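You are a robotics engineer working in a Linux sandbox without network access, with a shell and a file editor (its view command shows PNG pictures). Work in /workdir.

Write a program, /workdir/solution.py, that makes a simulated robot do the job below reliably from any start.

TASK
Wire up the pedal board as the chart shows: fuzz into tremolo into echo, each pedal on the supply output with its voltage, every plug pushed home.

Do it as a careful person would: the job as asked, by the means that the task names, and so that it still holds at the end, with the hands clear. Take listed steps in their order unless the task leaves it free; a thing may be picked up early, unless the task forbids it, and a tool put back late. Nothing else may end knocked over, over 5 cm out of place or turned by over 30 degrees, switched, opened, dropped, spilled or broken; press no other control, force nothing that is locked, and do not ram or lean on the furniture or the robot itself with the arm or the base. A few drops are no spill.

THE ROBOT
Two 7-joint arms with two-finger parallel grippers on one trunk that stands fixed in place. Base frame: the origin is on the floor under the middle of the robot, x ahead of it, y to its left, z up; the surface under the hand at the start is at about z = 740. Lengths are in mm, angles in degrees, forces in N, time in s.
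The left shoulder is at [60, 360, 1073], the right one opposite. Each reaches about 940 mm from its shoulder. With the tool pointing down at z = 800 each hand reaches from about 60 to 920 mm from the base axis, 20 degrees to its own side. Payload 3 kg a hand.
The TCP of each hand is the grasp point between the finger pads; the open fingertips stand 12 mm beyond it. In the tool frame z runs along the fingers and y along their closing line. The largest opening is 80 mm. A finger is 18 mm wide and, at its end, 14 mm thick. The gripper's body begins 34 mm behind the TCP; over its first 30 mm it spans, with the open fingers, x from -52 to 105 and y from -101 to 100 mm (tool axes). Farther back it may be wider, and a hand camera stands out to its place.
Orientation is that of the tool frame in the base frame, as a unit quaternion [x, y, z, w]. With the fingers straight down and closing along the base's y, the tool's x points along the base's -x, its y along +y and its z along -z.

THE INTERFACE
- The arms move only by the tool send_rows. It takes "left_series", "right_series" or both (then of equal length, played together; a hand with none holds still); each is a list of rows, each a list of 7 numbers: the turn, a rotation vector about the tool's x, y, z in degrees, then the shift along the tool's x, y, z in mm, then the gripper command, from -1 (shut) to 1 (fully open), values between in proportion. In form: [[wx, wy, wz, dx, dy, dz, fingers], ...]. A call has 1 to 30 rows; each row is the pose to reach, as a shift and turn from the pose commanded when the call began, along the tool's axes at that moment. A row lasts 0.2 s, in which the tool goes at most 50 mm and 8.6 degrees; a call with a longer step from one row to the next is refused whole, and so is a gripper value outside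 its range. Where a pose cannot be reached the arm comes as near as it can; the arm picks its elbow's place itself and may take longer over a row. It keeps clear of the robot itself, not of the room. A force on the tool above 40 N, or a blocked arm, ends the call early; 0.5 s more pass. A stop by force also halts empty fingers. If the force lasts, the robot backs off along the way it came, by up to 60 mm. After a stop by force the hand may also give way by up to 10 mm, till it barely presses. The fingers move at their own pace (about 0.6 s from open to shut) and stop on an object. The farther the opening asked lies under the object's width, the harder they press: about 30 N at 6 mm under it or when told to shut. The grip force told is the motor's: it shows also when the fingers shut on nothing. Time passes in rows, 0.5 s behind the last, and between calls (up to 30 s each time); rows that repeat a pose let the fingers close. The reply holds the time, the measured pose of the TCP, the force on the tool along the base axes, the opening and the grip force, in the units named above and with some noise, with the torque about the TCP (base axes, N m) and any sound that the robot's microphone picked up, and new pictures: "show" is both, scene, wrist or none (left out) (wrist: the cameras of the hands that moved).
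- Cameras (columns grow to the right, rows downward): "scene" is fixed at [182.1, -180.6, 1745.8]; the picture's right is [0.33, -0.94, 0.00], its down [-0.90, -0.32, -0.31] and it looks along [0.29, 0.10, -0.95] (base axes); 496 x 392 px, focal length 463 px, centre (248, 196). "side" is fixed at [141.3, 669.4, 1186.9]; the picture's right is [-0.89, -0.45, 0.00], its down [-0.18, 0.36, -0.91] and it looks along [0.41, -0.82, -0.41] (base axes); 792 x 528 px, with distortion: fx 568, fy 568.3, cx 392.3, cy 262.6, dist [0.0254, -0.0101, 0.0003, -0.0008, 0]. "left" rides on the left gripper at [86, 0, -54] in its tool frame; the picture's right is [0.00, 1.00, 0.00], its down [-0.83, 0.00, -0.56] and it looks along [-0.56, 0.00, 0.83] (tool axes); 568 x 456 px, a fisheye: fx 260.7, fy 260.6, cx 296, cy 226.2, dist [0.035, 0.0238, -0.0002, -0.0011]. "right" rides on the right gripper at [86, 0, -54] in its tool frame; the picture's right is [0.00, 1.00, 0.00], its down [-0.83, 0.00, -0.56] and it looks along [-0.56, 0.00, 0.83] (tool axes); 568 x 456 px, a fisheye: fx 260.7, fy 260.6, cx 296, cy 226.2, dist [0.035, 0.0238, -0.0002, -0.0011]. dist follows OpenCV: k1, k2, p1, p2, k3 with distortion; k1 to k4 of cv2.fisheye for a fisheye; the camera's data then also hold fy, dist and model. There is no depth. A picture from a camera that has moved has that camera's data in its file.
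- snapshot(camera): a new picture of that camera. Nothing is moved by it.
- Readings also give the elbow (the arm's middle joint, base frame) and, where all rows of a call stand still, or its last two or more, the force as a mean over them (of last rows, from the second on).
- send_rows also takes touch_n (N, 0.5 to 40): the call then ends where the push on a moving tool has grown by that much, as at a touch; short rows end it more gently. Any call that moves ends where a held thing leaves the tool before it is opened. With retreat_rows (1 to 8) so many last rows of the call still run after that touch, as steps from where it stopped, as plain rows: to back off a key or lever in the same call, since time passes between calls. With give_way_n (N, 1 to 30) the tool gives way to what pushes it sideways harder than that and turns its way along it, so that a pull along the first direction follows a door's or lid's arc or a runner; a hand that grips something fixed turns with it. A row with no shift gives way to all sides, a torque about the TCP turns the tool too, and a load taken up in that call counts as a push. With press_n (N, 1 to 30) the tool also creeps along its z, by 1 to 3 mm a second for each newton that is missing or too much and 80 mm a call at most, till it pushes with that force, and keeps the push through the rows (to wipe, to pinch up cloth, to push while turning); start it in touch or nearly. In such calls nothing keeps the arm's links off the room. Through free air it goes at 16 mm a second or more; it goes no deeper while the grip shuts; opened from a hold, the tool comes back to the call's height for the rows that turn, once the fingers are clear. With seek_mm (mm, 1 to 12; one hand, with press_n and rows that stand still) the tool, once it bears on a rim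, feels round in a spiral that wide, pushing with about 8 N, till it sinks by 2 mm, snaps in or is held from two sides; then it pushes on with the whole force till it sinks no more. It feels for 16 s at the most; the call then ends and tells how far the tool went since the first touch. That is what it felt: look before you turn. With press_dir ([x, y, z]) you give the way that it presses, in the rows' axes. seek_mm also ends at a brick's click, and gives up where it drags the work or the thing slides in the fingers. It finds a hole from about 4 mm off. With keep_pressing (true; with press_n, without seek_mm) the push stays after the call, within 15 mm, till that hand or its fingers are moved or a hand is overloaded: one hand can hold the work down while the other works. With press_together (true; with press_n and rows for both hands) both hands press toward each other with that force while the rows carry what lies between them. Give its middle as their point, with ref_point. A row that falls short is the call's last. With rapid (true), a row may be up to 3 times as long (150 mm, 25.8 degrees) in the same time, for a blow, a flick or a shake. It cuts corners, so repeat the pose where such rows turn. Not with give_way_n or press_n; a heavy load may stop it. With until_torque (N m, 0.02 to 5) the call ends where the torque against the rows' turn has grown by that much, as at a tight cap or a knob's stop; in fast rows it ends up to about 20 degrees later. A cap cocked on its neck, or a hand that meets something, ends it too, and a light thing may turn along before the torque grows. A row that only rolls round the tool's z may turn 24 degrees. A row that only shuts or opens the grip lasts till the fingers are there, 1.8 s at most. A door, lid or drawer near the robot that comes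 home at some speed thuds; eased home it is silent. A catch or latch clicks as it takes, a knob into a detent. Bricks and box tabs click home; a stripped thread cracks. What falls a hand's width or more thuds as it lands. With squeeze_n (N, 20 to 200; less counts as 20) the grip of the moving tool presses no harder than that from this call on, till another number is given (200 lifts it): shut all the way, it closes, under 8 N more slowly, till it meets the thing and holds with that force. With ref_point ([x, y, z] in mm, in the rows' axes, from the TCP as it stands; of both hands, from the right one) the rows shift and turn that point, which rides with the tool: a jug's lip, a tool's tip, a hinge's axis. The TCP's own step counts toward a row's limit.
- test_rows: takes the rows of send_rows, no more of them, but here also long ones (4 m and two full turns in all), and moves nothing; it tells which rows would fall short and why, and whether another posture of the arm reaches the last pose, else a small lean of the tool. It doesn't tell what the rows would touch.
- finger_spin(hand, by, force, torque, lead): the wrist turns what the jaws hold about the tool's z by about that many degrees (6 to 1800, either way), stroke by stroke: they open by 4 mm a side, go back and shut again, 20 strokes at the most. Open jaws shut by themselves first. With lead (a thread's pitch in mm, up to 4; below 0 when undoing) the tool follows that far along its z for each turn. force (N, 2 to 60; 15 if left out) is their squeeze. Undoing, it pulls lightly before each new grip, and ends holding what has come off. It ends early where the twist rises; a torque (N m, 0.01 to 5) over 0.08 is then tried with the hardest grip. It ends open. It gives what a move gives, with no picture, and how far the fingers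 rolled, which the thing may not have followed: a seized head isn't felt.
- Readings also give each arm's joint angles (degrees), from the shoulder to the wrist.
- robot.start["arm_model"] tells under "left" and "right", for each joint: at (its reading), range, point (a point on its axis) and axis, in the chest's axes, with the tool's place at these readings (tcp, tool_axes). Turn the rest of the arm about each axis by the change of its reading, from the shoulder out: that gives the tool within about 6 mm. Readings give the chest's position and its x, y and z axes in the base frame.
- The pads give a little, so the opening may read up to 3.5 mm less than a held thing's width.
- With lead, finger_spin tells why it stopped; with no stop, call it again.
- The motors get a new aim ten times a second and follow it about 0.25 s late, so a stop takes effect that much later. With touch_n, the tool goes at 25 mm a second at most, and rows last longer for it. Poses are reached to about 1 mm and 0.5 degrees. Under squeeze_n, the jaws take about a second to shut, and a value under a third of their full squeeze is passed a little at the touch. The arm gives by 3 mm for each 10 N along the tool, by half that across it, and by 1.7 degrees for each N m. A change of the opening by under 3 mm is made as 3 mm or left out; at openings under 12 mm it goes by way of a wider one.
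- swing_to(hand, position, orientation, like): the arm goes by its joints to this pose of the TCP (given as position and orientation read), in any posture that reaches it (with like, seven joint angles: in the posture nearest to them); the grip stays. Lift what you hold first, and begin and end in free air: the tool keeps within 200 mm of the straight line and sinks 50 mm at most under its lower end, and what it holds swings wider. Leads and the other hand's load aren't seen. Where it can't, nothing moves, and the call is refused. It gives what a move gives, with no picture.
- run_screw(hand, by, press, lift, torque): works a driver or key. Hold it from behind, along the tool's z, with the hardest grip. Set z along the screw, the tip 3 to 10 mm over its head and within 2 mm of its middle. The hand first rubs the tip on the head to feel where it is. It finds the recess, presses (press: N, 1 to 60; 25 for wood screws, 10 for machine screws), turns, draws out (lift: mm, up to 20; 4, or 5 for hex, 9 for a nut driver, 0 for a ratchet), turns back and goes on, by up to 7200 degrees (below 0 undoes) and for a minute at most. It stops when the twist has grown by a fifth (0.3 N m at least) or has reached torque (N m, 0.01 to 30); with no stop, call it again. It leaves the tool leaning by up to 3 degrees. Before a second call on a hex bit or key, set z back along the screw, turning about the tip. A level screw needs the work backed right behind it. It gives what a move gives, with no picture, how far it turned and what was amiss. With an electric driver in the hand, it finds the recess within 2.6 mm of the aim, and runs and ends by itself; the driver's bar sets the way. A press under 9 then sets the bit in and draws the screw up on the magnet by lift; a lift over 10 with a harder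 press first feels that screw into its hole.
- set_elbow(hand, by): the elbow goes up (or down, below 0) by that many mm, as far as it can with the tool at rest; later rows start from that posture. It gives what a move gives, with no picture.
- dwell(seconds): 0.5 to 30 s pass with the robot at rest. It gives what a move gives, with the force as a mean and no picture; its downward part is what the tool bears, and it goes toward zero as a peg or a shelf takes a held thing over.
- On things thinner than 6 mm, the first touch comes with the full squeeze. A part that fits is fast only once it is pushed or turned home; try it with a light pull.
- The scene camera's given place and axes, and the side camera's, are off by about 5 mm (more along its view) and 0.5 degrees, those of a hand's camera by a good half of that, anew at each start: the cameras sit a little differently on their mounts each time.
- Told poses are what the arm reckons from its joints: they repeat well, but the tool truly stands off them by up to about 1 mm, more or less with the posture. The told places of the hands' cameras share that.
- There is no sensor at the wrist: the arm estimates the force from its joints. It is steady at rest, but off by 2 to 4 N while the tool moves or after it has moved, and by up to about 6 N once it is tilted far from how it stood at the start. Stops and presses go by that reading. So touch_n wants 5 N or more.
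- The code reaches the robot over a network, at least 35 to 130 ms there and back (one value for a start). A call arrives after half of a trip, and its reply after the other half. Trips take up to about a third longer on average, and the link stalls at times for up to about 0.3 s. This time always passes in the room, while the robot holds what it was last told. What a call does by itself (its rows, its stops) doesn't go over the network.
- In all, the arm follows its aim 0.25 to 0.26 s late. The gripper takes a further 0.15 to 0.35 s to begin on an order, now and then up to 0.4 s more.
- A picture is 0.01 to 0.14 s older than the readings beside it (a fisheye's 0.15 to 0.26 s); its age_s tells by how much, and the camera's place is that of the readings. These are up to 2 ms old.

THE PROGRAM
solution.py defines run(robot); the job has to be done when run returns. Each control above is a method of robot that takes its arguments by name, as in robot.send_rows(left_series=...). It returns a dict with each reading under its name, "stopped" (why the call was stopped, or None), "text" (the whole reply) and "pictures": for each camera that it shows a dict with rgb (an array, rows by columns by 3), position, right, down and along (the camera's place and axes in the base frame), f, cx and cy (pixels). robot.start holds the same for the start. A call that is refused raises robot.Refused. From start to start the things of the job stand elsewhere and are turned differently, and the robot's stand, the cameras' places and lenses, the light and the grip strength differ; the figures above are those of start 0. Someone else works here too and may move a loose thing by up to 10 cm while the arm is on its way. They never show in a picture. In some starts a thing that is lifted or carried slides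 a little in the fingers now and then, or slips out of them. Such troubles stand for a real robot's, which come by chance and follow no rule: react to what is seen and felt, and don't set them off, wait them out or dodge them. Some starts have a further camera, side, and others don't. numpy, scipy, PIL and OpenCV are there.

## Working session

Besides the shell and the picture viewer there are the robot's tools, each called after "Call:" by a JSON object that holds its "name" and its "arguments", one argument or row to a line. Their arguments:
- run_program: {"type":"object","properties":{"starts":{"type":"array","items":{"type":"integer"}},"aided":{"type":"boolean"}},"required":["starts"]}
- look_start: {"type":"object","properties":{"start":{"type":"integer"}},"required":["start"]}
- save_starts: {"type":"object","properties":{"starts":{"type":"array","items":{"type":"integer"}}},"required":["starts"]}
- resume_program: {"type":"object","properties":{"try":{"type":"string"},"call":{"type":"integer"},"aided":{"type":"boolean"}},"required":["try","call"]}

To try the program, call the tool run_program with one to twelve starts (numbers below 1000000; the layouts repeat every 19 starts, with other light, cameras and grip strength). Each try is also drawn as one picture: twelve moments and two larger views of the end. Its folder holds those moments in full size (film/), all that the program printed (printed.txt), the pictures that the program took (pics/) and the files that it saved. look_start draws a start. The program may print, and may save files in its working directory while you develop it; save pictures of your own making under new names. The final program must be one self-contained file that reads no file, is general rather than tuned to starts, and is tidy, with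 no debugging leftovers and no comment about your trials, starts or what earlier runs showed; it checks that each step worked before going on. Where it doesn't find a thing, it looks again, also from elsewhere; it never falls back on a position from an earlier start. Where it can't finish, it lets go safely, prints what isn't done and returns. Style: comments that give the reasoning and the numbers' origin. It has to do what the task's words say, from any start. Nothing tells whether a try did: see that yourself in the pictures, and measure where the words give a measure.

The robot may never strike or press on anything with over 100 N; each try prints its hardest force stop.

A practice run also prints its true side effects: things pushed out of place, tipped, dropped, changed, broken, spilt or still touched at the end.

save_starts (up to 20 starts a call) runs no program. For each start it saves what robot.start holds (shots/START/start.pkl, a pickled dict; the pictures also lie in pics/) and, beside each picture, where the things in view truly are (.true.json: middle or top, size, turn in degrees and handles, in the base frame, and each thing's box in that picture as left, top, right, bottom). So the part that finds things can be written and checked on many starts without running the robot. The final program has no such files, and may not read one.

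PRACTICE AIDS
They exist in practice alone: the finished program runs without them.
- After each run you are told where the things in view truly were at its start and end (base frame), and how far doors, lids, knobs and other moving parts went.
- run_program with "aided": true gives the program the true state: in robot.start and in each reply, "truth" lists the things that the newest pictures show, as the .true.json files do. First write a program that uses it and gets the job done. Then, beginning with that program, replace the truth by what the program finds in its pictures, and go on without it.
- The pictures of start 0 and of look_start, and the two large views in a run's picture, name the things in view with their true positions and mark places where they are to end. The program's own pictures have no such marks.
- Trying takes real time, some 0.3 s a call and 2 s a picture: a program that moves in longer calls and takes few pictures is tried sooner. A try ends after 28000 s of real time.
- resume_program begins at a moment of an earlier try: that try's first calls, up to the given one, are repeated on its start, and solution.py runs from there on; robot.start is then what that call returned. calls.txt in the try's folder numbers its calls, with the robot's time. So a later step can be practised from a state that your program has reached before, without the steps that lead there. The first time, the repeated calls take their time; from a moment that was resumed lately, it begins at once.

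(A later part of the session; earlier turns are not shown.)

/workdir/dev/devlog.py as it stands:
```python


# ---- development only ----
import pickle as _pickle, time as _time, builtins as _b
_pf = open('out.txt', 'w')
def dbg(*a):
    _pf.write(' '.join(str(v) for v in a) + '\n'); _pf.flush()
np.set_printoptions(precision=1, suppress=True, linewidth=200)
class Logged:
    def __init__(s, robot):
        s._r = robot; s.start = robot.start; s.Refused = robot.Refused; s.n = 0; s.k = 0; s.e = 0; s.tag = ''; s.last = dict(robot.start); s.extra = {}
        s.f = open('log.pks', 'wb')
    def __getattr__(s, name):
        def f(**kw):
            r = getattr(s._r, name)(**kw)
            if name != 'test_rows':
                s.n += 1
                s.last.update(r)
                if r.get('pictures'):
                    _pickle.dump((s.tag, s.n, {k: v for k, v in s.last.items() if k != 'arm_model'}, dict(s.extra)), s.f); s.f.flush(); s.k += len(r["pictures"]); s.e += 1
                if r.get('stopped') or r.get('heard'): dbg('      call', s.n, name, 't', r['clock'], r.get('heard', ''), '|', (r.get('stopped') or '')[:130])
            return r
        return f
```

```bash
cd /workdir && wc -l dev/p*.py dev/devlog.py dev/devjob.py && cat dev/p1_base.py
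```

```text
  465 dev/p1_base.py
  278 dev/p2_see.py
  242 dev/p3_plan.py
  436 dev/p4_job.py
   23 dev/devlog.py
   29 dev/devjob.py
 1473 total
"""Wire up the pedal board: fuzz into tremolo into echo, each pedal on its own supply voltage."""
import contextlib
import itertools
from dataclasses import dataclass, replace

import cv2
import numpy as np
from scipy import ndimage
from scipy.optimize import least_squares
from scipy.spatial.distance import cdist
from scipy.spatial.transform import Rotation

# ---------------------------------------------------------------------------------------------
# Dimensions, in mm and degrees, measured in rectified hand-camera pictures.
# Board coordinates: a runs from the jack faces into the board, b along them to the left, and
# heights count from the table.
# ---------------------------------------------------------------------------------------------
UP = np.array([0.0, 0.0, 1.0])
TABLE_Z = 740.0                 # as given; the pictures and a touch of the fingers refine it

BOXES = {"supply": 165.0, "echo": 55.0, "fuzz": -55.0, "tremolo": -165.0}    # b of their middles
BOX_HUES = {"echo": 170.0, "fuzz": 24.0, "tremolo": 272.0}                   # teal, orange, purple
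BOX_WIDTH, BOX_DEPTH, BOX_TOP = 94.0, 120.0, 66.0
PLATE = (-3.0, 131.0, -222.0, 222.0)    # the plate under the boxes: a from, a to, b from, b to
KNOB_FRONT, KNOB_TOP = 26.0, 80.0
JACK_HEIGHT = 40.0
# Each jack by its printed label: b of its middle and the radius of its white ring.
JACKS = {
    "supply 9 V": (197.0, 7.8), "supply 12 V": (165.0, 7.8), "supply 18 V": (133.0, 7.8),
    "echo IN": (86.0, 9.3), "echo 12 V": (55.0, 7.8), "echo OUT": (24.0, 9.3),
    "fuzz IN": (-24.0, 9.3), "fuzz 9 V": (-55.0, 7.8), "fuzz OUT": (-86.0, 9.3),
    "tremolo IN": (-134.0, 9.3), "tremolo 18 V": (-165.0, 7.8), "tremolo OUT": (-196.0, 9.3),
}
HOLE_RADIUS = 3.5
SEAT = -1.0     # a of the front of a handle that is home: the ring's thickness

FINGERTIP = 12.5                # beyond the TCP
FINGER_HALF_WIDTH = 9.0
FINGER_THICKNESS = 14.0
HOVER = 102.0                   # with the TCP this high, the whole hand clears the knobs


class Trouble(Exception):
    """A step did not work out; the message says which."""


def unit(heading):
    angle = np.radians(heading)
    return np.stack([np.cos(angle), np.sin(angle), np.zeros_like(angle)], -1)


def heading_of(vector):
    return float(np.degrees(np.arctan2(vector[1], vector[0])))


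def wrapped(angle):
    return (angle + 180.0) % 360.0 - 180.0


def tool_axes(heading, lean=0.0):
    """The tool's axes as columns. The hand camera is behind the fingers and looks along
    `heading`; with a `lean` the fingers point that much forward of straight down."""
    return Rotation.from_euler("yz", [180.0 - lean, heading], degrees=True).as_matrix()


# ---------------------------------------------------------------------------------------------
# Pictures
# ---------------------------------------------------------------------------------------------
class View:
    """A hand camera's picture. `mount` corrects the told camera pose: a shift along the
    camera's own axes and a turn about them."""

    RIM = 1.03      # rad off the axis; the lens's dark rim begins a little farther out

    def __init__(self, picture, mount, hand=()):
        self.picture = picture
        self.hand = hand        # point sets of the hand's parts that are in the picture too
        self.rgb = picture["rgb"]
        told = np.array([picture["right"], picture["down"], picture["along"]], float)
        self.position = np.asarray(picture["position"], float) + mount[:3] @ told
        self.axes = Rotation.from_rotvec(mount[3:], degrees=True).as_matrix() @ told

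    def pixels(self, points):
        """Columns and rows of points in the base frame, by OpenCV's fisheye model."""
        picture = self.picture
        local = (np.asarray(points, float) - self.position) @ self.axes.T
        off_axis = np.hypot(local[..., 0], local[..., 1]) + 1e-9
        angle = np.arctan2(off_axis, local[..., 2])
        scale = angle * np.polyval([*picture["dist"][::-1], 1.0], angle ** 2) / off_axis
        return np.stack([picture["cx"] + picture["f"] * scale * local[..., 0],
                         picture["cy"] + picture["fy"] * scale * local[..., 1]], -1)

    def sample(self, points, image):
        """The values of `image`, which has the picture's size, at a 2-D array of points."""
        where = self.pixels(points).astype(np.float32)
        return cv2.remap(image, where[..., 0], where[..., 1], cv2.INTER_LINEAR)

    def open_pixels(self, solids):
        """1 where the picture shows neither the lens's rim, the hand nor one of the `solids`."""
        picture = self.picture
        mask = np.zeros(self.rgb.shape[:2], np.uint8)
        rim = picture["f"] * self.RIM * np.polyval([*picture["dist"][::-1], 1.0], self.RIM ** 2)
        cv2.circle(mask, (round(picture["cx"]), round(picture["cy"])), round(rim), 1, -1)
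        for parts, margin in ((self.hand, 14), (solids, 3)):
            for points in parts:
                outline = cv2.convexHull(self.pixels(points).round().astype(np.int32))
                cv2.fillConvexPoly(mask, outline, 0)
                cv2.polylines(mask, [outline], True, 0, margin)
        return mask.astype(np.float32)

    def hues(self):
        return cv2.cvtColor(self.rgb.astype(np.float32) / 255.0, cv2.COLOR_RGB2HSV)

    def whiteness(self):
        """The weakest colour channel: high on the rings, low on all four boxes."""
        return self.rgb.min(axis=2).astype(np.float32)


# ---------------------------------------------------------------------------------------------
# The board
# ---------------------------------------------------------------------------------------------
@dataclass
class Board:
    origin: np.ndarray      # on the table, under the middle of the row of jack faces
    heading: float          # the way that plugs go in

    def point(self, a, b, height=0.0):
        a, b, height = (np.asarray(v, float)[..., None] for v in (a, b, height))
        return self.origin + a * unit(self.heading) + b * unit(self.heading + 90.0) + height * UP

    def coordinates(self, points):
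        offset = np.asarray(points, float) - self.origin
        return offset @ unit(self.heading), offset @ unit(self.heading + 90.0), offset[..., 2]

    def jack(self, name):
        return self.point(0.0, JACKS[name][0], JACK_HEIGHT)


def board_by_colour(view):
    """The board to within some 20 mm, from the teal, orange and purple boxes in their order.
    The chart has the same colours, but it stands higher, so its spacing doesn't fit."""
    cell = 5.0
    x, y = np.meshgrid(np.arange(250.0, 1100.0, cell), np.arange(-650.0, 650.0, cell), indexing="ij")
    halfway_up = np.stack([x, y, np.full_like(x, TABLE_Z + 43.0)], -1)
    hue, saturation, value = np.moveaxis(view.hues(), 2, 0)
    covers = {}
    for name, box_hue in BOX_HUES.items():
        # The table's wood has nearly the orange's hue, but half its saturation.
        least, spread = (0.68, 12.0) if name == "fuzz" else (0.3, 25.0)
        mask = (abs(wrapped(hue - box_hue)) < spread) & (saturation > least) & (value > 0.1)
        cover = view.sample(halfway_up, mask.astype(np.float32))
        covers[name] = ndimage.uniform_filter(cover, (BOX_DEPTH / cell + 4, BOX_WIDTH / cell))
    best, board = 0.0, None
    for heading in np.arange(-45.0, 45.1, 1.5):
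        score = sum(ndimage.shift(cover, -BOXES[name] * unit(heading + 90.0)[:2] / cell, order=1)
                    for name, cover in covers.items())
        cell_at = np.unravel_index(score.argmax(), score.shape)
        if score[cell_at] > best:
            middle = np.array([x[cell_at], y[cell_at], TABLE_Z])
            best, board = score[cell_at], Board(middle - BOX_DEPTH / 2 * unit(heading), heading)
    return board if best > 1.2 else None    # of 3 for three boxes that are colour all over


def board_by_rings(view, rough):
    """The board to within 2 mm: the pose near `rough` that puts most white rings where seen."""
    white = cv2.GaussianBlur(view.whiteness(), (0, 0), 0.7)
    turn = np.radians(np.arange(0, 360, 60))
    jack_b, radius = np.array(list(JACKS.values())).T[:, :, None]
    # Per jack: six points on the ring, six just outside it and its middle.
    radii = np.concatenate([np.tile((radius + HOLE_RADIUS) / 2, 6), np.tile(radius + 3.0, 6), 0 * radius], 1)
    turn = np.r_[turn, turn, 0.0]
    shifts = np.array([[x, y, 0.0] for x in np.arange(-36, 37, 2.0) for y in np.arange(-36, 37, 2.0)])
    best, board = 0.0, rough
    for heading in rough.heading + np.arange(-8.0, 8.1, 0.75):
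        pattern = Board(rough.origin, heading).point(0.0, jack_b + radii * np.cos(turn),
                                                     JACK_HEIGHT + radii * np.sin(turn))
        seen = view.sample(shifts[:, None] + pattern.reshape(-1, 3), white).reshape(len(shifts), 12, 13)
        ring = np.sort(seen[..., :6], axis=2)[..., :3].mean(2)
        contrast = ring - np.maximum(seen[..., 6:12].mean(2), seen[..., 12])
        score = np.clip(contrast, 0, None).sum(1)
        if score.max() > best:
            best, board = score.max(), Board(rough.origin + shifts[score.argmax()], heading)
    return board


def find_rings(view, board, reach):
    """The pixels of all free jacks that are seen within `reach` mm of where `board` has them."""
    per_mm, half = 3.0, 11.0
    white = view.whiteness()
    span = np.arange(-round(half * per_mm), round(half * per_mm) + 1) / per_mm
    distance = np.hypot(span[:, None], span)
    span = np.arange(-round((half + reach) * per_mm), round((half + reach) * per_mm) + 1) / per_mm
    found = {}
    for name, (b, radius) in JACKS.items():
        face = board.point(0.0, b + span[None, :], JACK_HEIGHT + span[:, None])
        size = np.linalg.norm(view.pixels(board.point(0.0, b + np.array([1, 0]), JACK_HEIGHT + np.array([0, 1])))
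                              - view.pixels(board.jack(name)), axis=1).min()
        if size < 0.55:     # px per mm: any smaller and the hole blurs away
            continue
        ring = ((distance > HOLE_RADIUS) & (distance < radius)).astype(np.float32)
        ring = cv2.GaussianBlur(ring, (0, 0), 0.8 * per_mm / size)
        match = cv2.matchTemplate(view.sample(face, white), ring, cv2.TM_CCOEFF_NORMED)
        row, column = np.unravel_index(match.argmax(), match.shape)
        if match[row, column] < 0.88 or not (0 < row < len(match) - 1 and 0 < column < len(match) - 1):
            continue
        height = (row + peak_offset(match[row - 1:row + 2, column]) - len(match) // 2) / per_mm
        along = (column + peak_offset(match[row, column - 1:column + 2]) - len(match) // 2) / per_mm
        found[name] = view.pixels(board.point(0.0, b + along, JACK_HEIGHT + height))
    return found


def peak_offset(three):
    """Where a parabola through three values peaks, from the middle one."""
    return 0.5 * (three[0] - three[2]) / min(three[0] - 2 * three[1] + three[2], -1e-9)


def fit_board(pictures, board, mount, calibrate=False):
    """The board's pose that best explains the rings in the pictures, and with `calibrate` the
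    camera's mount too. Gives both and the names of the jacks that were seen."""
    def unpack(values):
        return Board(values[:3], values[3]), (values[4:] if calibrate else mount)

    def misses(values):
        trial, trial_mount = unpack(values)
        views = [View(picture, trial_mount) for picture in pictures]
        parts = [(view.pixels([trial.jack(name) for name in seen]) - list(seen.values())).ravel()
                 for view, seen in zip(views, rings) if seen]
        if not calibrate:       # the board stays on the table, and one ring alone can't turn it
            return np.concatenate([*parts, (values[2:] - first[2:]) * [10.0, 0.1]])
        # A ring is seen to about 0.3 px; the mount is told to about 3 mm and 0.3 degrees.
        return np.concatenate([*parts, trial_mount * np.repeat([0.1, 1.0], 3),
                               np.full(4, 0.7 * (values[2] - TABLE_Z))])

    first = values = np.r_[board.origin, board.heading, mount if calibrate else []]
    for reach in (9.0, 3.0):
        board, mount = unpack(values)
        rings = [find_rings(View(picture, mount), board, reach) for picture in pictures]
        if not any(rings):
            break
        values = least_squares(misses, values, loss="soft_l1", f_scale=0.4).x
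    return *unpack(values), {name for seen in rings for name in seen}


def table_edge(views, board):
    """The table's front edge as a point and the heading that leads inward from it: the line
    before the board across which the pictures darken most, all along it."""
    best, edge = -np.inf, None
    out, along = np.meshgrid(np.arange(-480.0, -120.0), np.arange(-300.0, 301.0, 10.0), indexing="ij")
    pictures = [(view, np.log(view.rgb[..., 1] + np.float32(10.0)), view.open_pixels([])) for view in views]
    for heading in board.heading + np.arange(-20.0, 20.1, 0.5):
        trial = Board(board.origin, heading)
        points = trial.point(out, along)
        total, count = 0.0, 10.0
        for view, green, free in pictures:
            seen = ndimage.minimum_filter1d(view.sample(points, free), 25, axis=0) > 0.99
            # Cords are darker than the wood on both sides: closing wipes them out.
            wood = ndimage.grey_closing(view.sample(points, green), (15, 1))
            rise = np.clip(ndimage.gaussian_filter1d(wood, 2.0, axis=0, order=1), -0.05, 0.05)
            total, count = total + (rise * seen).sum(1), count + seen.sum(1)
        score = total / count
        if score.max() > best:
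            best, edge = score.max(), Board(trial.point(out[score.argmax(), 0], 0.0), heading)
    return edge


# ---------------------------------------------------------------------------------------------
# The arms
# ---------------------------------------------------------------------------------------------
class Arm:
    """One arm. Its poses are a TCP position, a heading and a lean (see `tool_axes`)."""

    def __init__(self, robot, readings, side):
        self.robot, self.readings, self.side = robot, readings, side
        self.sign = 1.0 if side == "left" else -1.0
        self.model = robot.start["arm_model"][side]
        self.chest = np.array(robot.start["chest position"], float)
        self.shoulder = self.chest + self.model["point"][0]
        self.opening = 80.0         # as last asked for
        self.mount = np.zeros(6)    # see View
        self.table = TABLE_Z        # as this arm measures it: the two differ by about 1 mm

    def reading(self, name):
        return np.array(self.readings[f"{self.side}_{name}"], float)

    @property
    def position(self):
        return self.reading("position")

    @property
    def axes(self):
        return Rotation.from_quat(self.reading("orientation")).as_matrix()

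    @property
    def heading(self):
        """Counted on from zero the way the wrist has turned, so it may pass 180 degrees."""
        by_wrist = heading_of(self.position - self.shoulder) + self.sign * self.reading("joint angles")[6]
        return by_wrist + wrapped(heading_of(self.axes[:, 1]) - 90.0 - by_wrist)

    @property
    def lean(self):
        fingers = self.axes[:, 2]
        return float(np.degrees(np.arctan2(fingers @ unit(self.heading), -fingers[2])))

    def wrist_heading(self, position, heading):
        """Of the headings a full turn apart, the one nearest the middle of the wrist's range."""
        middle = heading_of(position - self.shoulder) + self.sign * np.mean(self.model["range"][6])
        return middle + wrapped(heading - middle)

    def kinematics(self, angles):
        """The TCP, the tool's axes and the Jacobian (per radian) at these joint angles."""
        model = self.model
        turns = Rotation.from_rotvec(np.array(model["axis"]) * (angles - model["at"])[:, None],
                                     degrees=True).as_matrix()
        turned, shift, points, axes = np.eye(3), self.chest, [], []
        for turn, point, axis in zip(turns, model["point"], model["axis"]):
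            points.append(turned @ point + shift)
            axes.append(turned @ axis)
            turned = turned @ turn
            shift = points[-1] - turned @ point
        tcp = turned @ model["tcp"] + shift
        jacobian = np.hstack([np.cross(axes, tcp - points), axes]).T
        return tcp, turned @ np.array(model["tool_axes"]).T, jacobian

    def posture(self, position, heading, lean):
        """Joint angles for the pose with the elbow as high as the joints' ranges let it be,
        or None. The elbow keeps 45 degrees of bend, as a straight arm feels forces poorly."""
        low, high = (np.array(self.model["range"]) + [6.0, -6.0]).T
        low[3] = 45.0
        bearing = heading_of(position - self.shoulder)
        wrist = self.sign * (self.wrist_heading(position, heading) - bearing)
        angles = np.clip([-self.sign * bearing, 25.0, 0.0, 120.0, 0.0, 35.0, wrist], low, high)
        axes, weights = tool_axes(heading, lean), np.repeat([0.003, 1.0], 3)
        for _ in range(40):
            tcp, tool, jacobian = self.kinematics(angles)
            miss = np.r_[position - tcp, Rotation.from_matrix(axes @ tool.T).as_rotvec()] * weights
            if np.linalg.norm(miss) < 0.002:
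                return angles
            jacobian = jacobian * weights[:, None]
            free = np.array([1.0, 1.0, 0.2, 1.0, 1.0, 1.0, 1.0])
            for _ in range(2):      # the second time without the joints that are at their ends
                reduced = jacobian * free
                step = free * np.degrees(reduced.T @ np.linalg.solve(reduced @ reduced.T + 1e-4 * np.eye(6), miss))
                free = free * ~((angles <= low) & (step < 0) | (angles >= high) & (step > 0))
            angles = np.clip(angles + step * min(1.0, 20.0 / max(abs(step).max(), 1e-9)), low, high)
        return None

    def call(self, control, **arguments):
        reply = getattr(self.robot, control)(**arguments)
        self.readings.update(reply)
        return reply

    def rows(self, poses, **options):
        """Play poses (position, axes), one a row."""
        position, axes = self.position, self.axes
        fingers = self.opening / 40.0 - 1.0
        series = [[*Rotation.from_matrix(axes.T @ turn).as_rotvec(degrees=True).tolist(),
                   *(axes.T @ (point - position)).tolist(), fingers] for point, turn in poses]
        return self.call("send_rows", **{f"{self.side}_series": series}, **options)

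    def roughly_reaches(self, positions, headings, slack=0.0):
        """A quick test for many low poses. It is on the safe side of what `posture` finds for an
        upright hand, and with a `slack` of 1 on the other side, for any lean used here."""
        x, y = (positions - self.shoulder)[..., :2].T
        wrist = wrapped(headings - np.degrees(np.arctan2(y, x)) - self.sign * np.mean(self.model["range"][6]))
        return (abs(np.hypot(x, y) - 542.0) < 222.0 + 130.0 * slack) & (abs(wrist) < 145.0 + 20.0 * slack)

    def reaches(self, position, heading, lean):
        """Whether the hand can get to the pose from above, without the elbow far to one side."""
        if not self.roughly_reaches(position, heading, slack=1.0):
            return False
        for z in {position[2], max(position[2], self.table + HOVER)}:
            angles = self.posture(np.r_[position[:2], z], heading, lean)
            if angles is None or abs(angles[2]) > 35.0:
                return False
        return True

    def move(self, position=None, heading=None, lean=None, pace=40.0, rest=0, **options):
        """Go straight to a pose at `pace` mm a row, then stand for `rest` rows. A `heading`
        is taken as it is, so that it also sets which way round the wrist turns."""
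        start = np.r_[self.position, self.heading, self.lean]
        goal = np.r_[start[:3] if position is None else position,
                     start[3] if heading is None else heading, start[4] if lean is None else lean]
        turn_pace = np.clip(pace / 5.0, 2.0, 7.5)
        count = int(max(1, np.ceil(np.linalg.norm((goal - start)[:3]) / pace),
                        np.ceil(np.linalg.norm((goal - start)[3:]) / turn_pace)))
        steps = np.linspace(start, goal, count + 1)
        # The way bends round the shoulder, so as to come no nearer to it than its ends are.
        outward = steps[:, :2] - self.shoulder[:2]
        radii = np.linalg.norm(outward, axis=1, keepdims=True)
        steps[:, :2] += outward * np.clip(min(radii[0], radii[-1], 340.0) / radii - 1.0, 0.0, 0.2)
        poses = [(step[:3], tool_axes(*step[3:])) for step in steps[1:]]
        show = options.pop("show", None)
        while len(poses) > 22:      # a call then turns less than half a turn
            reply = self.rows(poses[:20], **options)
            if reply["stopped"]:
                return reply
            poses = poses[20:]
        return self.rows(poses + poses[-1:] * rest, **options, **({"show": show} if show else {}))

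    def go(self, position, heading=None, lean=None, **options):
        """A move that has to arrive."""
        axes = tool_axes(self.heading if heading is None else heading, self.lean if lean is None else lean)
        reply = self.move(position, heading, lean, **options)
        if (np.linalg.norm(self.position - position) > 4.0
                or Rotation.from_matrix(axes.T @ self.axes).magnitude() > np.radians(3.0)):
            raise Trouble(f"the {self.side} hand did not arrive: {reply['stopped'] or 'out of reach'}")
        return reply

    def rise(self, height=HOVER):
        if self.position[2] < self.table + height - 3.0:
            self.move(np.r_[self.position[:2], self.table + height], pace=25.0)

    def travel(self, position, heading, lean=0.0, **options):
        """Go to a pose above everything, by a way above everything."""
        heading = self.wrist_heading(position, heading)
        self.rise()
        try:
            return self.go(position, heading, lean, **options)
        except Trouble:
            dbg('    no arrival', self.side, self.position - position, round(self.heading - heading), self.reading("joint angles"), self.posture(position, heading, lean))
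            if self.holding():
                raise
            self.swing(position, heading, lean)
            return self.go(position, heading, lean, **options)

    def swing(self, position, heading, lean):
        """Take the upright posture above a place. The hand may sink by 50 mm on the way."""
        self.rise(190.0)
        position = np.r_[position[:2], max(position[2], self.table + 190.0)]
        wanted = self.posture(position, heading, lean)
        if wanted is not None:
            with contextlib.suppress(self.robot.Refused):
                self.call("swing_to", hand=self.side, position=position.tolist(), like=wanted.tolist(),
                          orientation=Rotation.from_matrix(tool_axes(heading, lean)).as_quat().tolist())
        dbg('      swung', self.reading("joint angles"))

    def raise_elbow(self):
        """The arm lets its elbow drift sideways from move to move, which costs the wrist range."""
        wanted = self.posture(self.position, self.heading, self.lean)
        if wanted is not None and abs(self.reading("joint angles")[2] - wanted[2]) > 30.0:
            self.swing(self.position, self.heading, self.lean)

    def park(self):
        """Out to this arm's own side, where the other one has the table to itself."""
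        self.rise(180.0)
        self.move(np.array([380.0, self.sign * 620.0, self.table + 310.0]), 0.0, 0.0)
        self.raise_elbow()

    def fingers(self, opening):
        """Open to that width, or shut for 0; the rows give the fingers their second."""
        self.opening = opening
        return self.rows([(self.position, self.axes)] * 4)

    def holding(self):
        return self.opening == 0.0 and self.reading("opening") > 2.0

    def look(self, position, heading, lean=0.0):
        """Travel to a pose and take a picture. A picture is up to 0.26 s older than the camera
        pose told with it, hence the rest."""
        reply = self.travel(position, heading, lean, pace=22.0 if self.holding() else 40.0, rest=3, show="wrist")
        if self.side not in reply["pictures"]:
            reply = self.call("snapshot", camera=self.side)
        hand = [lattice(*part, step=10.0) @ self.axes.T + self.position
                for part in hand_parts(self.reading("opening"))[:5]]
        return View(reply["pictures"][self.side], self.mount, hand)
```

```bash
cd /workdir && cat dev/p2_see.py
```

```text
# ---------------------------------------------------------------------------------------------
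# The leads
# ---------------------------------------------------------------------------------------------
@dataclass(frozen=True)
class Kind:
    """A kind of lead. Places along a plug count forward from its shoulder, the front of the
    handle, which bears on the jack once the plug is home."""
    name: str
    layer: int          # of the Scene
    radius: float       # of the handle
    handle: float       # its length
    pin: float          # its length
    cord_radius: float
    cord_lengths: tuple     # the shortest and the longest


RED, BLACK, METAL, BARE, HIDDEN = range(5)      # the layers of a Scene
PATCH = Kind("patch", RED, radius=6.5, handle=28.0, pin=30.0, cord_radius=2.5, cord_lengths=(424.0, 432.0))
POWER = Kind("power", BLACK, radius=5.0, handle=26.0, pin=9.5, cord_radius=1.5, cord_lengths=(420.0, 468.0))
PLUG_TAIL = 38.0        # from the shoulder back to where the cord begins, in both kinds
PIN_RADIUS = 3.2


@dataclass(eq=False)
class Plug:
    kind: Kind
    shoulder: np.ndarray
    heading: float
    score: float = 1.0

    def point(self, along, across=0.0):
        along, across = (np.asarray(v, float)[..., None] for v in (along, across))
        return self.shoulder + along * unit(self.heading) + across * unit(self.heading + 90.0)

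    def distance(self, other):
        return float(np.linalg.norm((self.shoulder - other.shoulder)[:2]))

    def covers(self, points, margin, tail=PLUG_TAIL):
        """Which points lie within `margin` of the plug, seen from above."""
        offset = points - self.shoulder
        along, across = offset @ unit(self.heading), abs(offset @ unit(self.heading + 90.0))
        radius = np.where(along > margin, PIN_RADIUS, self.kind.radius)
        return (along > -tail - margin) & (along < self.kind.pin + margin) & (across < radius + margin)


def lattice(*spans, step):
    """Points that fill a box, given by its (from, to) along each axis."""
    lines = [np.linspace(low, high, int(np.ceil(abs(high - low) / most)) + 1)
             for (low, high), most in zip(spans, np.broadcast_to(step, len(spans)))]
    return np.stack(np.meshgrid(*lines, indexing="ij"), -1).reshape(-1, len(spans))


def hand_parts(opening):
    """The hand as boxes in the tool frame; the first five are what its own camera sees of it."""
    half = opening / 2.0
    parts = []
    for side in (1.0, -1.0):
        parts.append(((-9.0, 9.0), (side * half, side * (half + FINGER_THICKNESS)), (-8.0, FINGERTIP)))
        parts.append(((-10.0, 10.0), (side * (half + 5.0), side * (half + 29.0)), (-35.0, -8.0)))
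    return parts + [((-22.0, 22.0), (-100.0, 100.0), (-90.0, -34.0)),      # body
                    ((-52.0, -22.0), (-20.0, 20.0), (-90.0, -44.0)),       # block on its front
                    ((60.0, 112.0), (-25.0, 25.0), (-90.0, -44.0))]        # camera


def board_parts(plugged):
    """The board and the plugs in it as boxes in board coordinates."""
    parts = [(PLATE[:2], (b, b + PLATE[3] / 2), (8.0, 20.0)) for b in np.linspace(*PLATE[2:], 5)[:4]]
    parts += [((0.0, BOX_DEPTH), (b - BOX_WIDTH / 2, b + BOX_WIDTH / 2), (20.0, BOX_TOP)) for b in BOXES.values()]
    parts += [((KNOB_FRONT, 60.0), (BOXES[name] - 40.0, BOXES[name] + 40.0), (BOX_TOP, KNOB_TOP)) for name in BOX_HUES]
    return parts + [((-PLUG_TAIL, 0.0), (JACKS[name][0] - 6.5, JACKS[name][0] + 6.5),
                     (JACK_HEIGHT - 6.5, JACK_HEIGHT + 6.5)) for name in plugged]


class Scene:
    """A map of the table top in cells of 1 mm, put together from hand-camera pictures. Its
    layers tell, from 0 to 1, how far a cell shows red lead, black lead, metal, bare wood, or
    nothing because it is hidden."""

    CORNER, SHAPE = np.array([0.0, -1000.0]), (1100, 1800)
    HEIGHT = 5.5        # above the table, where the axes of lying plugs are

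    def __init__(self):
        self.layers = np.zeros((*self.SHAPE, 5), np.float32)
        self.layers[..., HIDDEN] = 1.0
        self.detail = np.zeros(self.SHAPE, np.float32)      # px per mm of the picture used

    def add(self, view, board, plugged, edge):
        """Take over the cells that this picture shows in more detail than the earlier ones."""
        level = board.origin[2] + self.HEIGHT
        above = view.position[2] - level
        middle = (view.position[:2] - self.CORNER).astype(int)
        window = tuple(slice(max(0, at - int(2 * above)), min(size, at + int(2 * above)))
                       for at, size in zip(middle, self.SHAPE))
        x, y = np.mgrid[window] + self.CORNER[:, None, None]
        points = np.stack([x, y, np.full_like(x, level)], -1)
        distance = np.linalg.norm(points - view.position, axis=2)
        detail = view.picture["f"] * above / distance ** 2
        solids = [board.point(*lattice(*part, step=30.0).T) for part in board_parts(plugged)]
        visible = (view.sample(points, view.open_pixels(solids)) > 0.99) & (detail > 0.4)
        visible &= edge.coordinates(points)[0] > 2.0
        if visible.sum() < 1000:
            return
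        layers = classify(view.sample(points, view.rgb.astype(np.float32)) + 1.0, visible, detail)
        # A cell beside something that hides others yields to a picture with a clear view.
        margin = cv2.distanceTransform(visible.astype(np.uint8), cv2.DIST_L2, 3)
        detail = visible * detail * np.clip(0.3 + margin / 30.0, 0.0, 1.0)
        better = detail > self.detail[window]
        self.layers[window][better] = layers[better]
        self.detail[window][better] = detail[better]

    def at(self, points):
        """All layers at the points, along a new last axis."""
        cells = np.clip(np.asarray(points)[..., :2] - self.CORNER, 0.0, np.array(self.SHAPE) - 1.001)
        row, column = np.moveaxis(cells.astype(int), -1, 0)
        down, right = np.moveaxis(cells % 1.0, -1, 0)[..., None].astype(np.float32)
        return sum(self.layers[row + i, column + j] * abs(1 - i - down) * abs(1 - j - right)
                   for i in (0, 1) for j in (0, 1))

    def plug_scores(self, kind, poses):
        """How much each pose (x, y, heading) looks like a plug: about 1 at best."""
        r, length = kind.radius, kind.handle
        regions = [((2.0 - length, -1.5), (0.0, r - 3.0)),                  # the handle's core
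                   ((2.0 - length, -1.5), (r - 2.0, r - 1.0)),              # its edges
                   ((2.0 - length, -1.5), (r + 1.5, r + 3.0)),              # beside it
                   ((1.5, 5.0), (3.5, r)),                                  # before the shoulder
                   ((2.0, kind.pin - 2.0), (0.0, 1.5)),                     # the pin
                   ((kind.pin + 2.0, kind.pin + 9.0), (0.0, 2.0)),          # beyond the tip
                   ((-PLUG_TAIL - 4.0, -length), (0.0, 1.0)),               # strain relief and cord
                   ((-PLUG_TAIL - 2.0, -length - 5.0), (r - 0.5, r + 1.0))]     # beside those
        turn = np.radians(poses[:, 2:])
        means = []
        for region in regions:
            along, across = lattice(*region, step=2.0).T
            along, across = np.r_[along, along], np.r_[across, -across]
            seen = self.at(np.stack([poses[:, :1] + along * np.cos(turn) - across * np.sin(turn),
                                     poses[:, 1:2] + along * np.sin(turn) + across * np.cos(turn)], -1))
            means.append(seen.mean(1))
        core, edges, beside, before, pin, beyond, tail, beside_tail = means
        own, other = kind.layer, RED + BLACK - kind.layer
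        # A cord of the other colour may lie over a plug, so that counts as half a match.
        filled = [part[:, own] + 0.5 * part[:, other] * np.minimum(1.0, 1.5 * core[:, own]) for part in (core, edges)]
        return (0.5 * filled[0] + 0.9 * filled[1] + 0.25 * pin[:, METAL] + 0.25 * tail[:, own]
                - 0.35 * beside[:, own] - 0.2 * before[:, own] - 0.25 * pin[:, own] - 0.15 * beyond[:, own]
                - 0.2 * beside_tail[:, own] - 0.3 * (1.0 - beside[:, [RED, BLACK, BARE]].sum(1)).clip(0.0) - 0.8)

    def plugs(self, kind, table, least=0.45):
        """All plugs of a kind that lie in view, the surest first."""
        thick = cv2.GaussianBlur(self.layers[..., kind.layer], (0, 0), 0.6 * kind.radius)
        cells = np.argwhere((thick > 0.68) & (thick >= ndimage.maximum_filter(thick, 3) - 0.03))
        cells = np.unique(cells // 2, axis=0) * 2.0 + 0.5 + self.CORNER
        if not len(cells):
            return []
        headings = np.arange(0.0, 360.0, 10.0)
        shoulders = cells[:, None] + kind.handle / 2 * unit(headings)[:, :2]
        poses = np.column_stack([shoulders.reshape(-1, 2), np.tile(headings, len(cells))])
        middles = np.repeat(cells, len(headings), axis=0)
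        scores = self.plug_scores(kind, poses)
        found = []
        while scores.max() > least - 0.2:
            pose = poses[scores.argmax()]
            scores[np.linalg.norm(middles - middles[scores.argmax()], axis=1) < 1.5 * kind.radius] = -1.0
            for size in (1.0, 1.0, 0.5, 0.5, 0.25):
                # Shifts of the handle's middle and turns about it.
                trials = size * lattice((-1.0, 1.0), (-1.0, 1.0), (-1.0, 1.0), step=1.0) * [1.0, 1.0, 3.0] + pose
                trials[:, :2] += kind.handle / 2 * (unit(trials[:, 2]) - unit(pose[2]))[:, :2]
                tried = self.plug_scores(kind, trials)
                pose = trials[tried.argmax()]
            plug = Plug(kind, np.r_[pose[:2], table + kind.radius], wrapped(pose[2]), float(tried.max()))
            if plug.score > least:
                found.append(plug)
        found.sort(key=lambda plug: -plug.score)
        apart = []
        for plug in found:
            body = plug.point(np.linspace(4.0 - kind.handle, -4.0, 5))
            if all(cdist(body, other.point(np.linspace(-kind.handle, 0.0, 14))).min() > 1.2 * kind.radius
                   for other in apart):
                apart.append(plug)
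        return apart

    def follow(self, plug, ends):
        """Follow a plug's cord in steps of 4 mm, along all ways that it may take at crossings and
        through hidden places. A cord's bend changes only slowly, so a turn onto another cord is
        costly. Gives for each plug in `ends` the cost of the best way to it of a cord's length."""
        kind, step, keep = plug.kind, 4.0, 2500
        changes = np.array([-6.0, -2.5, -1.0, 0.0, 1.0, 2.5, 6.0])      # of the bend, in degrees a step
        points, headings = plug.point([-PLUG_TAIL])[:, :2], np.array([plug.heading + 180.0])
        bends, costs, best = np.zeros(1), np.zeros(1), np.full(len(ends), np.inf)
        for length in np.arange(step, kind.cord_lengths[1] + 40.0, step):
            parents, change = np.repeat(np.arange(len(costs)), len(changes)), np.tile(changes, len(costs))
            bends = np.clip(bends[parents] + change, -25.0, 25.0)
            headings = headings[parents] + bends
            points = points[parents] + step * unit(headings)[:, :2]
            seen = self.at(points)
            covered = seen[:, [RED + BLACK - kind.layer, METAL, HIDDEN]].max(1)
            costs = (costs[parents] + (change / 4.0) ** 2 + (bends / 25.0) ** 2
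                     + 2.0 * (1.0 - np.maximum(np.minimum(1.3 * seen[:, kind.layer], 1.0), 0.85 * covered)))
            # Only the cheapest way to each place, heading and bend goes on. Hidden ground gets
            # coarser bins, or the many ways through it would crowd out the rest.
            coarse = np.where(seen[:, HIDDEN:] > 0.5, 3.0, 1.0)
            bins = np.floor(np.column_stack([points / 2.0, headings % 360.0 / 5.0, bends / 3.0]) / coarse) * coarse
            order = costs.argsort()
            order = order[np.sort(np.unique(bins[order] @ [1e8, 1e4, 1e2, 1.0], return_index=True)[1])][:keep]
            points, headings, bends, costs = points[order], headings[order], bends[order], costs[order]
            wrong_length = ((length - np.clip(length, *kind.cord_lengths)) / 8.0) ** 2
            for index, end in enumerate(ends):
                miss = np.linalg.norm(points - end.point(-PLUG_TAIL)[:2], axis=1)
                arrival = np.maximum(miss - 2.5, 0.0) + (wrapped(headings - end.heading) / 15.0) ** 2
                best[index] = min(best[index], (costs + arrival).min() + wrong_length)
        return best


def disc(diameter):
    return cv2.getStructuringElement(cv2.MORPH_ELLIPSE, (diameter, diameter))


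def classify(rgb, visible, detail):
    """The layers of a Scene from a rectified picture. Colours count relative to the wood around
    them, which takes out the light and the camera's colour cast."""
    brightness = rgb.sum(2)
    near = visible & (detail > 0.5 * detail[visible].max())
    low, high = np.percentile(brightness[near], [55.0, 90.0])       # the table is lighter than the floor
    typical = np.median(rgb[near & (brightness >= low) & (brightness <= high)], axis=0)
    smooth = cv2.GaussianBlur(rgb, (0, 0), 1.0)
    no_cord = smooth[..., 1] > 0.88 * cv2.morphologyEx(smooth[..., 1], cv2.MORPH_CLOSE, disc(11))
    wood = typical
    for span in (41, 13):       # first the light's slow changes, then the shadows
        red, green, blue = np.moveaxis(smooth / wood, 2, 0)
        woody = (visible & no_cord & (green > 0.45) & (abs(red / green - 1.02) < 0.12)
                 & (abs(blue / green - 0.95) < 0.17)).astype(np.float32)
        weight, total = (cv2.blur(cv2.blur(image, (span, span)), (span, span))
                         for image in (woody, rgb * woody[..., None]))
        wood = (total + 0.03 * wood) / (weight[..., None] + 0.03)
    red, green, blue = np.moveaxis(rgb / wood, 2, 0)
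    # Against the wood, red lead shows as (1.0, 0.4, 0.4), black as (0.3, 0.3, 0.4) with grey
    # highlights, a pin as (0.7, 0.8, 1.0) and a shadow as (0.8, 0.8, 0.8).
    reds = np.clip(((red - green) / np.maximum(red, 0.6) - 0.12) / 0.33, 0.0, 1.0)
    greys = np.clip(((blue - red) / np.maximum(red, 0.4) - 0.05) / 0.2, 0.0, 1.0)
    blacks = np.clip((0.72 + 0.12 * greys - red) / 0.27, 0.0, 1.0)
    layers = np.stack([reds, blacks * (1.0 - reds), greys * np.clip((red - 0.4) / 0.2, 0.0, 1.0)], -1)
    # What stays off the wood's colour over more than 30 mm is no lead, but floor or furniture.
    foreign = (((layers.max(2) > 0.3) | (green < 0.6)) & visible).astype(np.uint8)
    foreign = cv2.morphologyEx(foreign, cv2.MORPH_OPEN, disc(31))
    table = (visible & (foreign == 0))[..., None]
    return np.concatenate([layers * table, (1.0 - layers.max(2, keepdims=True)) * table, ~visible[..., None]], 2)


def plug_in_jack(view, board, jack, kind):
    """The plug that sticks in a jack, as seen from above, and its gap to home; None if there is
    none. The gap is taken between the back of its handle and the jack's ring in the same
    picture, so that errors of the board's pose drop out."""
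    step, (middle, ring_radius) = 0.25, JACKS[jack]

    def strip(image, a, across):
        return view.sample(board.point(a[:, None], middle + across, JACK_HEIGHT), image)

    # From above, the ring is a thin white line on both sides of the plug; the label comes after it.
    a, beside = np.arange(-9.0, 15.0, step), np.linspace(kind.radius + 0.7, ring_radius, 5)
    white = strip(view.whiteness(), a, np.r_[-beside, beside]).mean(1)
    peaks = white[12:-12] - np.maximum(white[:-24], white[24:])
    first = np.argmax(peaks > 0.3 * peaks.max())
    face = a[12 + first + peaks[first:first + 10].argmax()]

    along, across = np.arange(-PLUG_TAIL - 5.0, -14.0, step), np.arange(-8.0, 8.1, step)
    radius = np.interp(along, [-PLUG_TAIL + 1.4, -PLUG_TAIL + 1.5, -kind.handle - 0.1, -kind.handle],
                       [kind.cord_radius, 2.8, 3.8, kind.radius])
    outline = cv2.GaussianBlur((abs(across) < radius[:, None]).astype(np.float32), (0, 0), 1.5)
    a, b = face + np.arange(along[0] - kind.pin + 1.0, along[-1] + 2.0, step), np.arange(-13.0, 13.1, step)
    green = strip(view.rgb[..., 1].astype(np.float32), a, b)        # both kinds are dark in green
    darkness = np.clip((0.8 - green / np.percentile(green, 75.0)) / 0.3, 0.0, 1.0).astype(np.float32)
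    match = cv2.matchTemplate(darkness, outline, cv2.TM_CCOEFF_NORMED)
    row, column = np.unravel_index(match.argmax(), match.shape)
    if match[row, column] < 0.7:
        return None
    shoulder = a[row] - along[0]
    plug = Plug(kind, board.point(shoulder, middle + b[column] - across[0], JACK_HEIGHT), board.heading, match[row, column])
    return plug, face - 2.0 - shoulder
```

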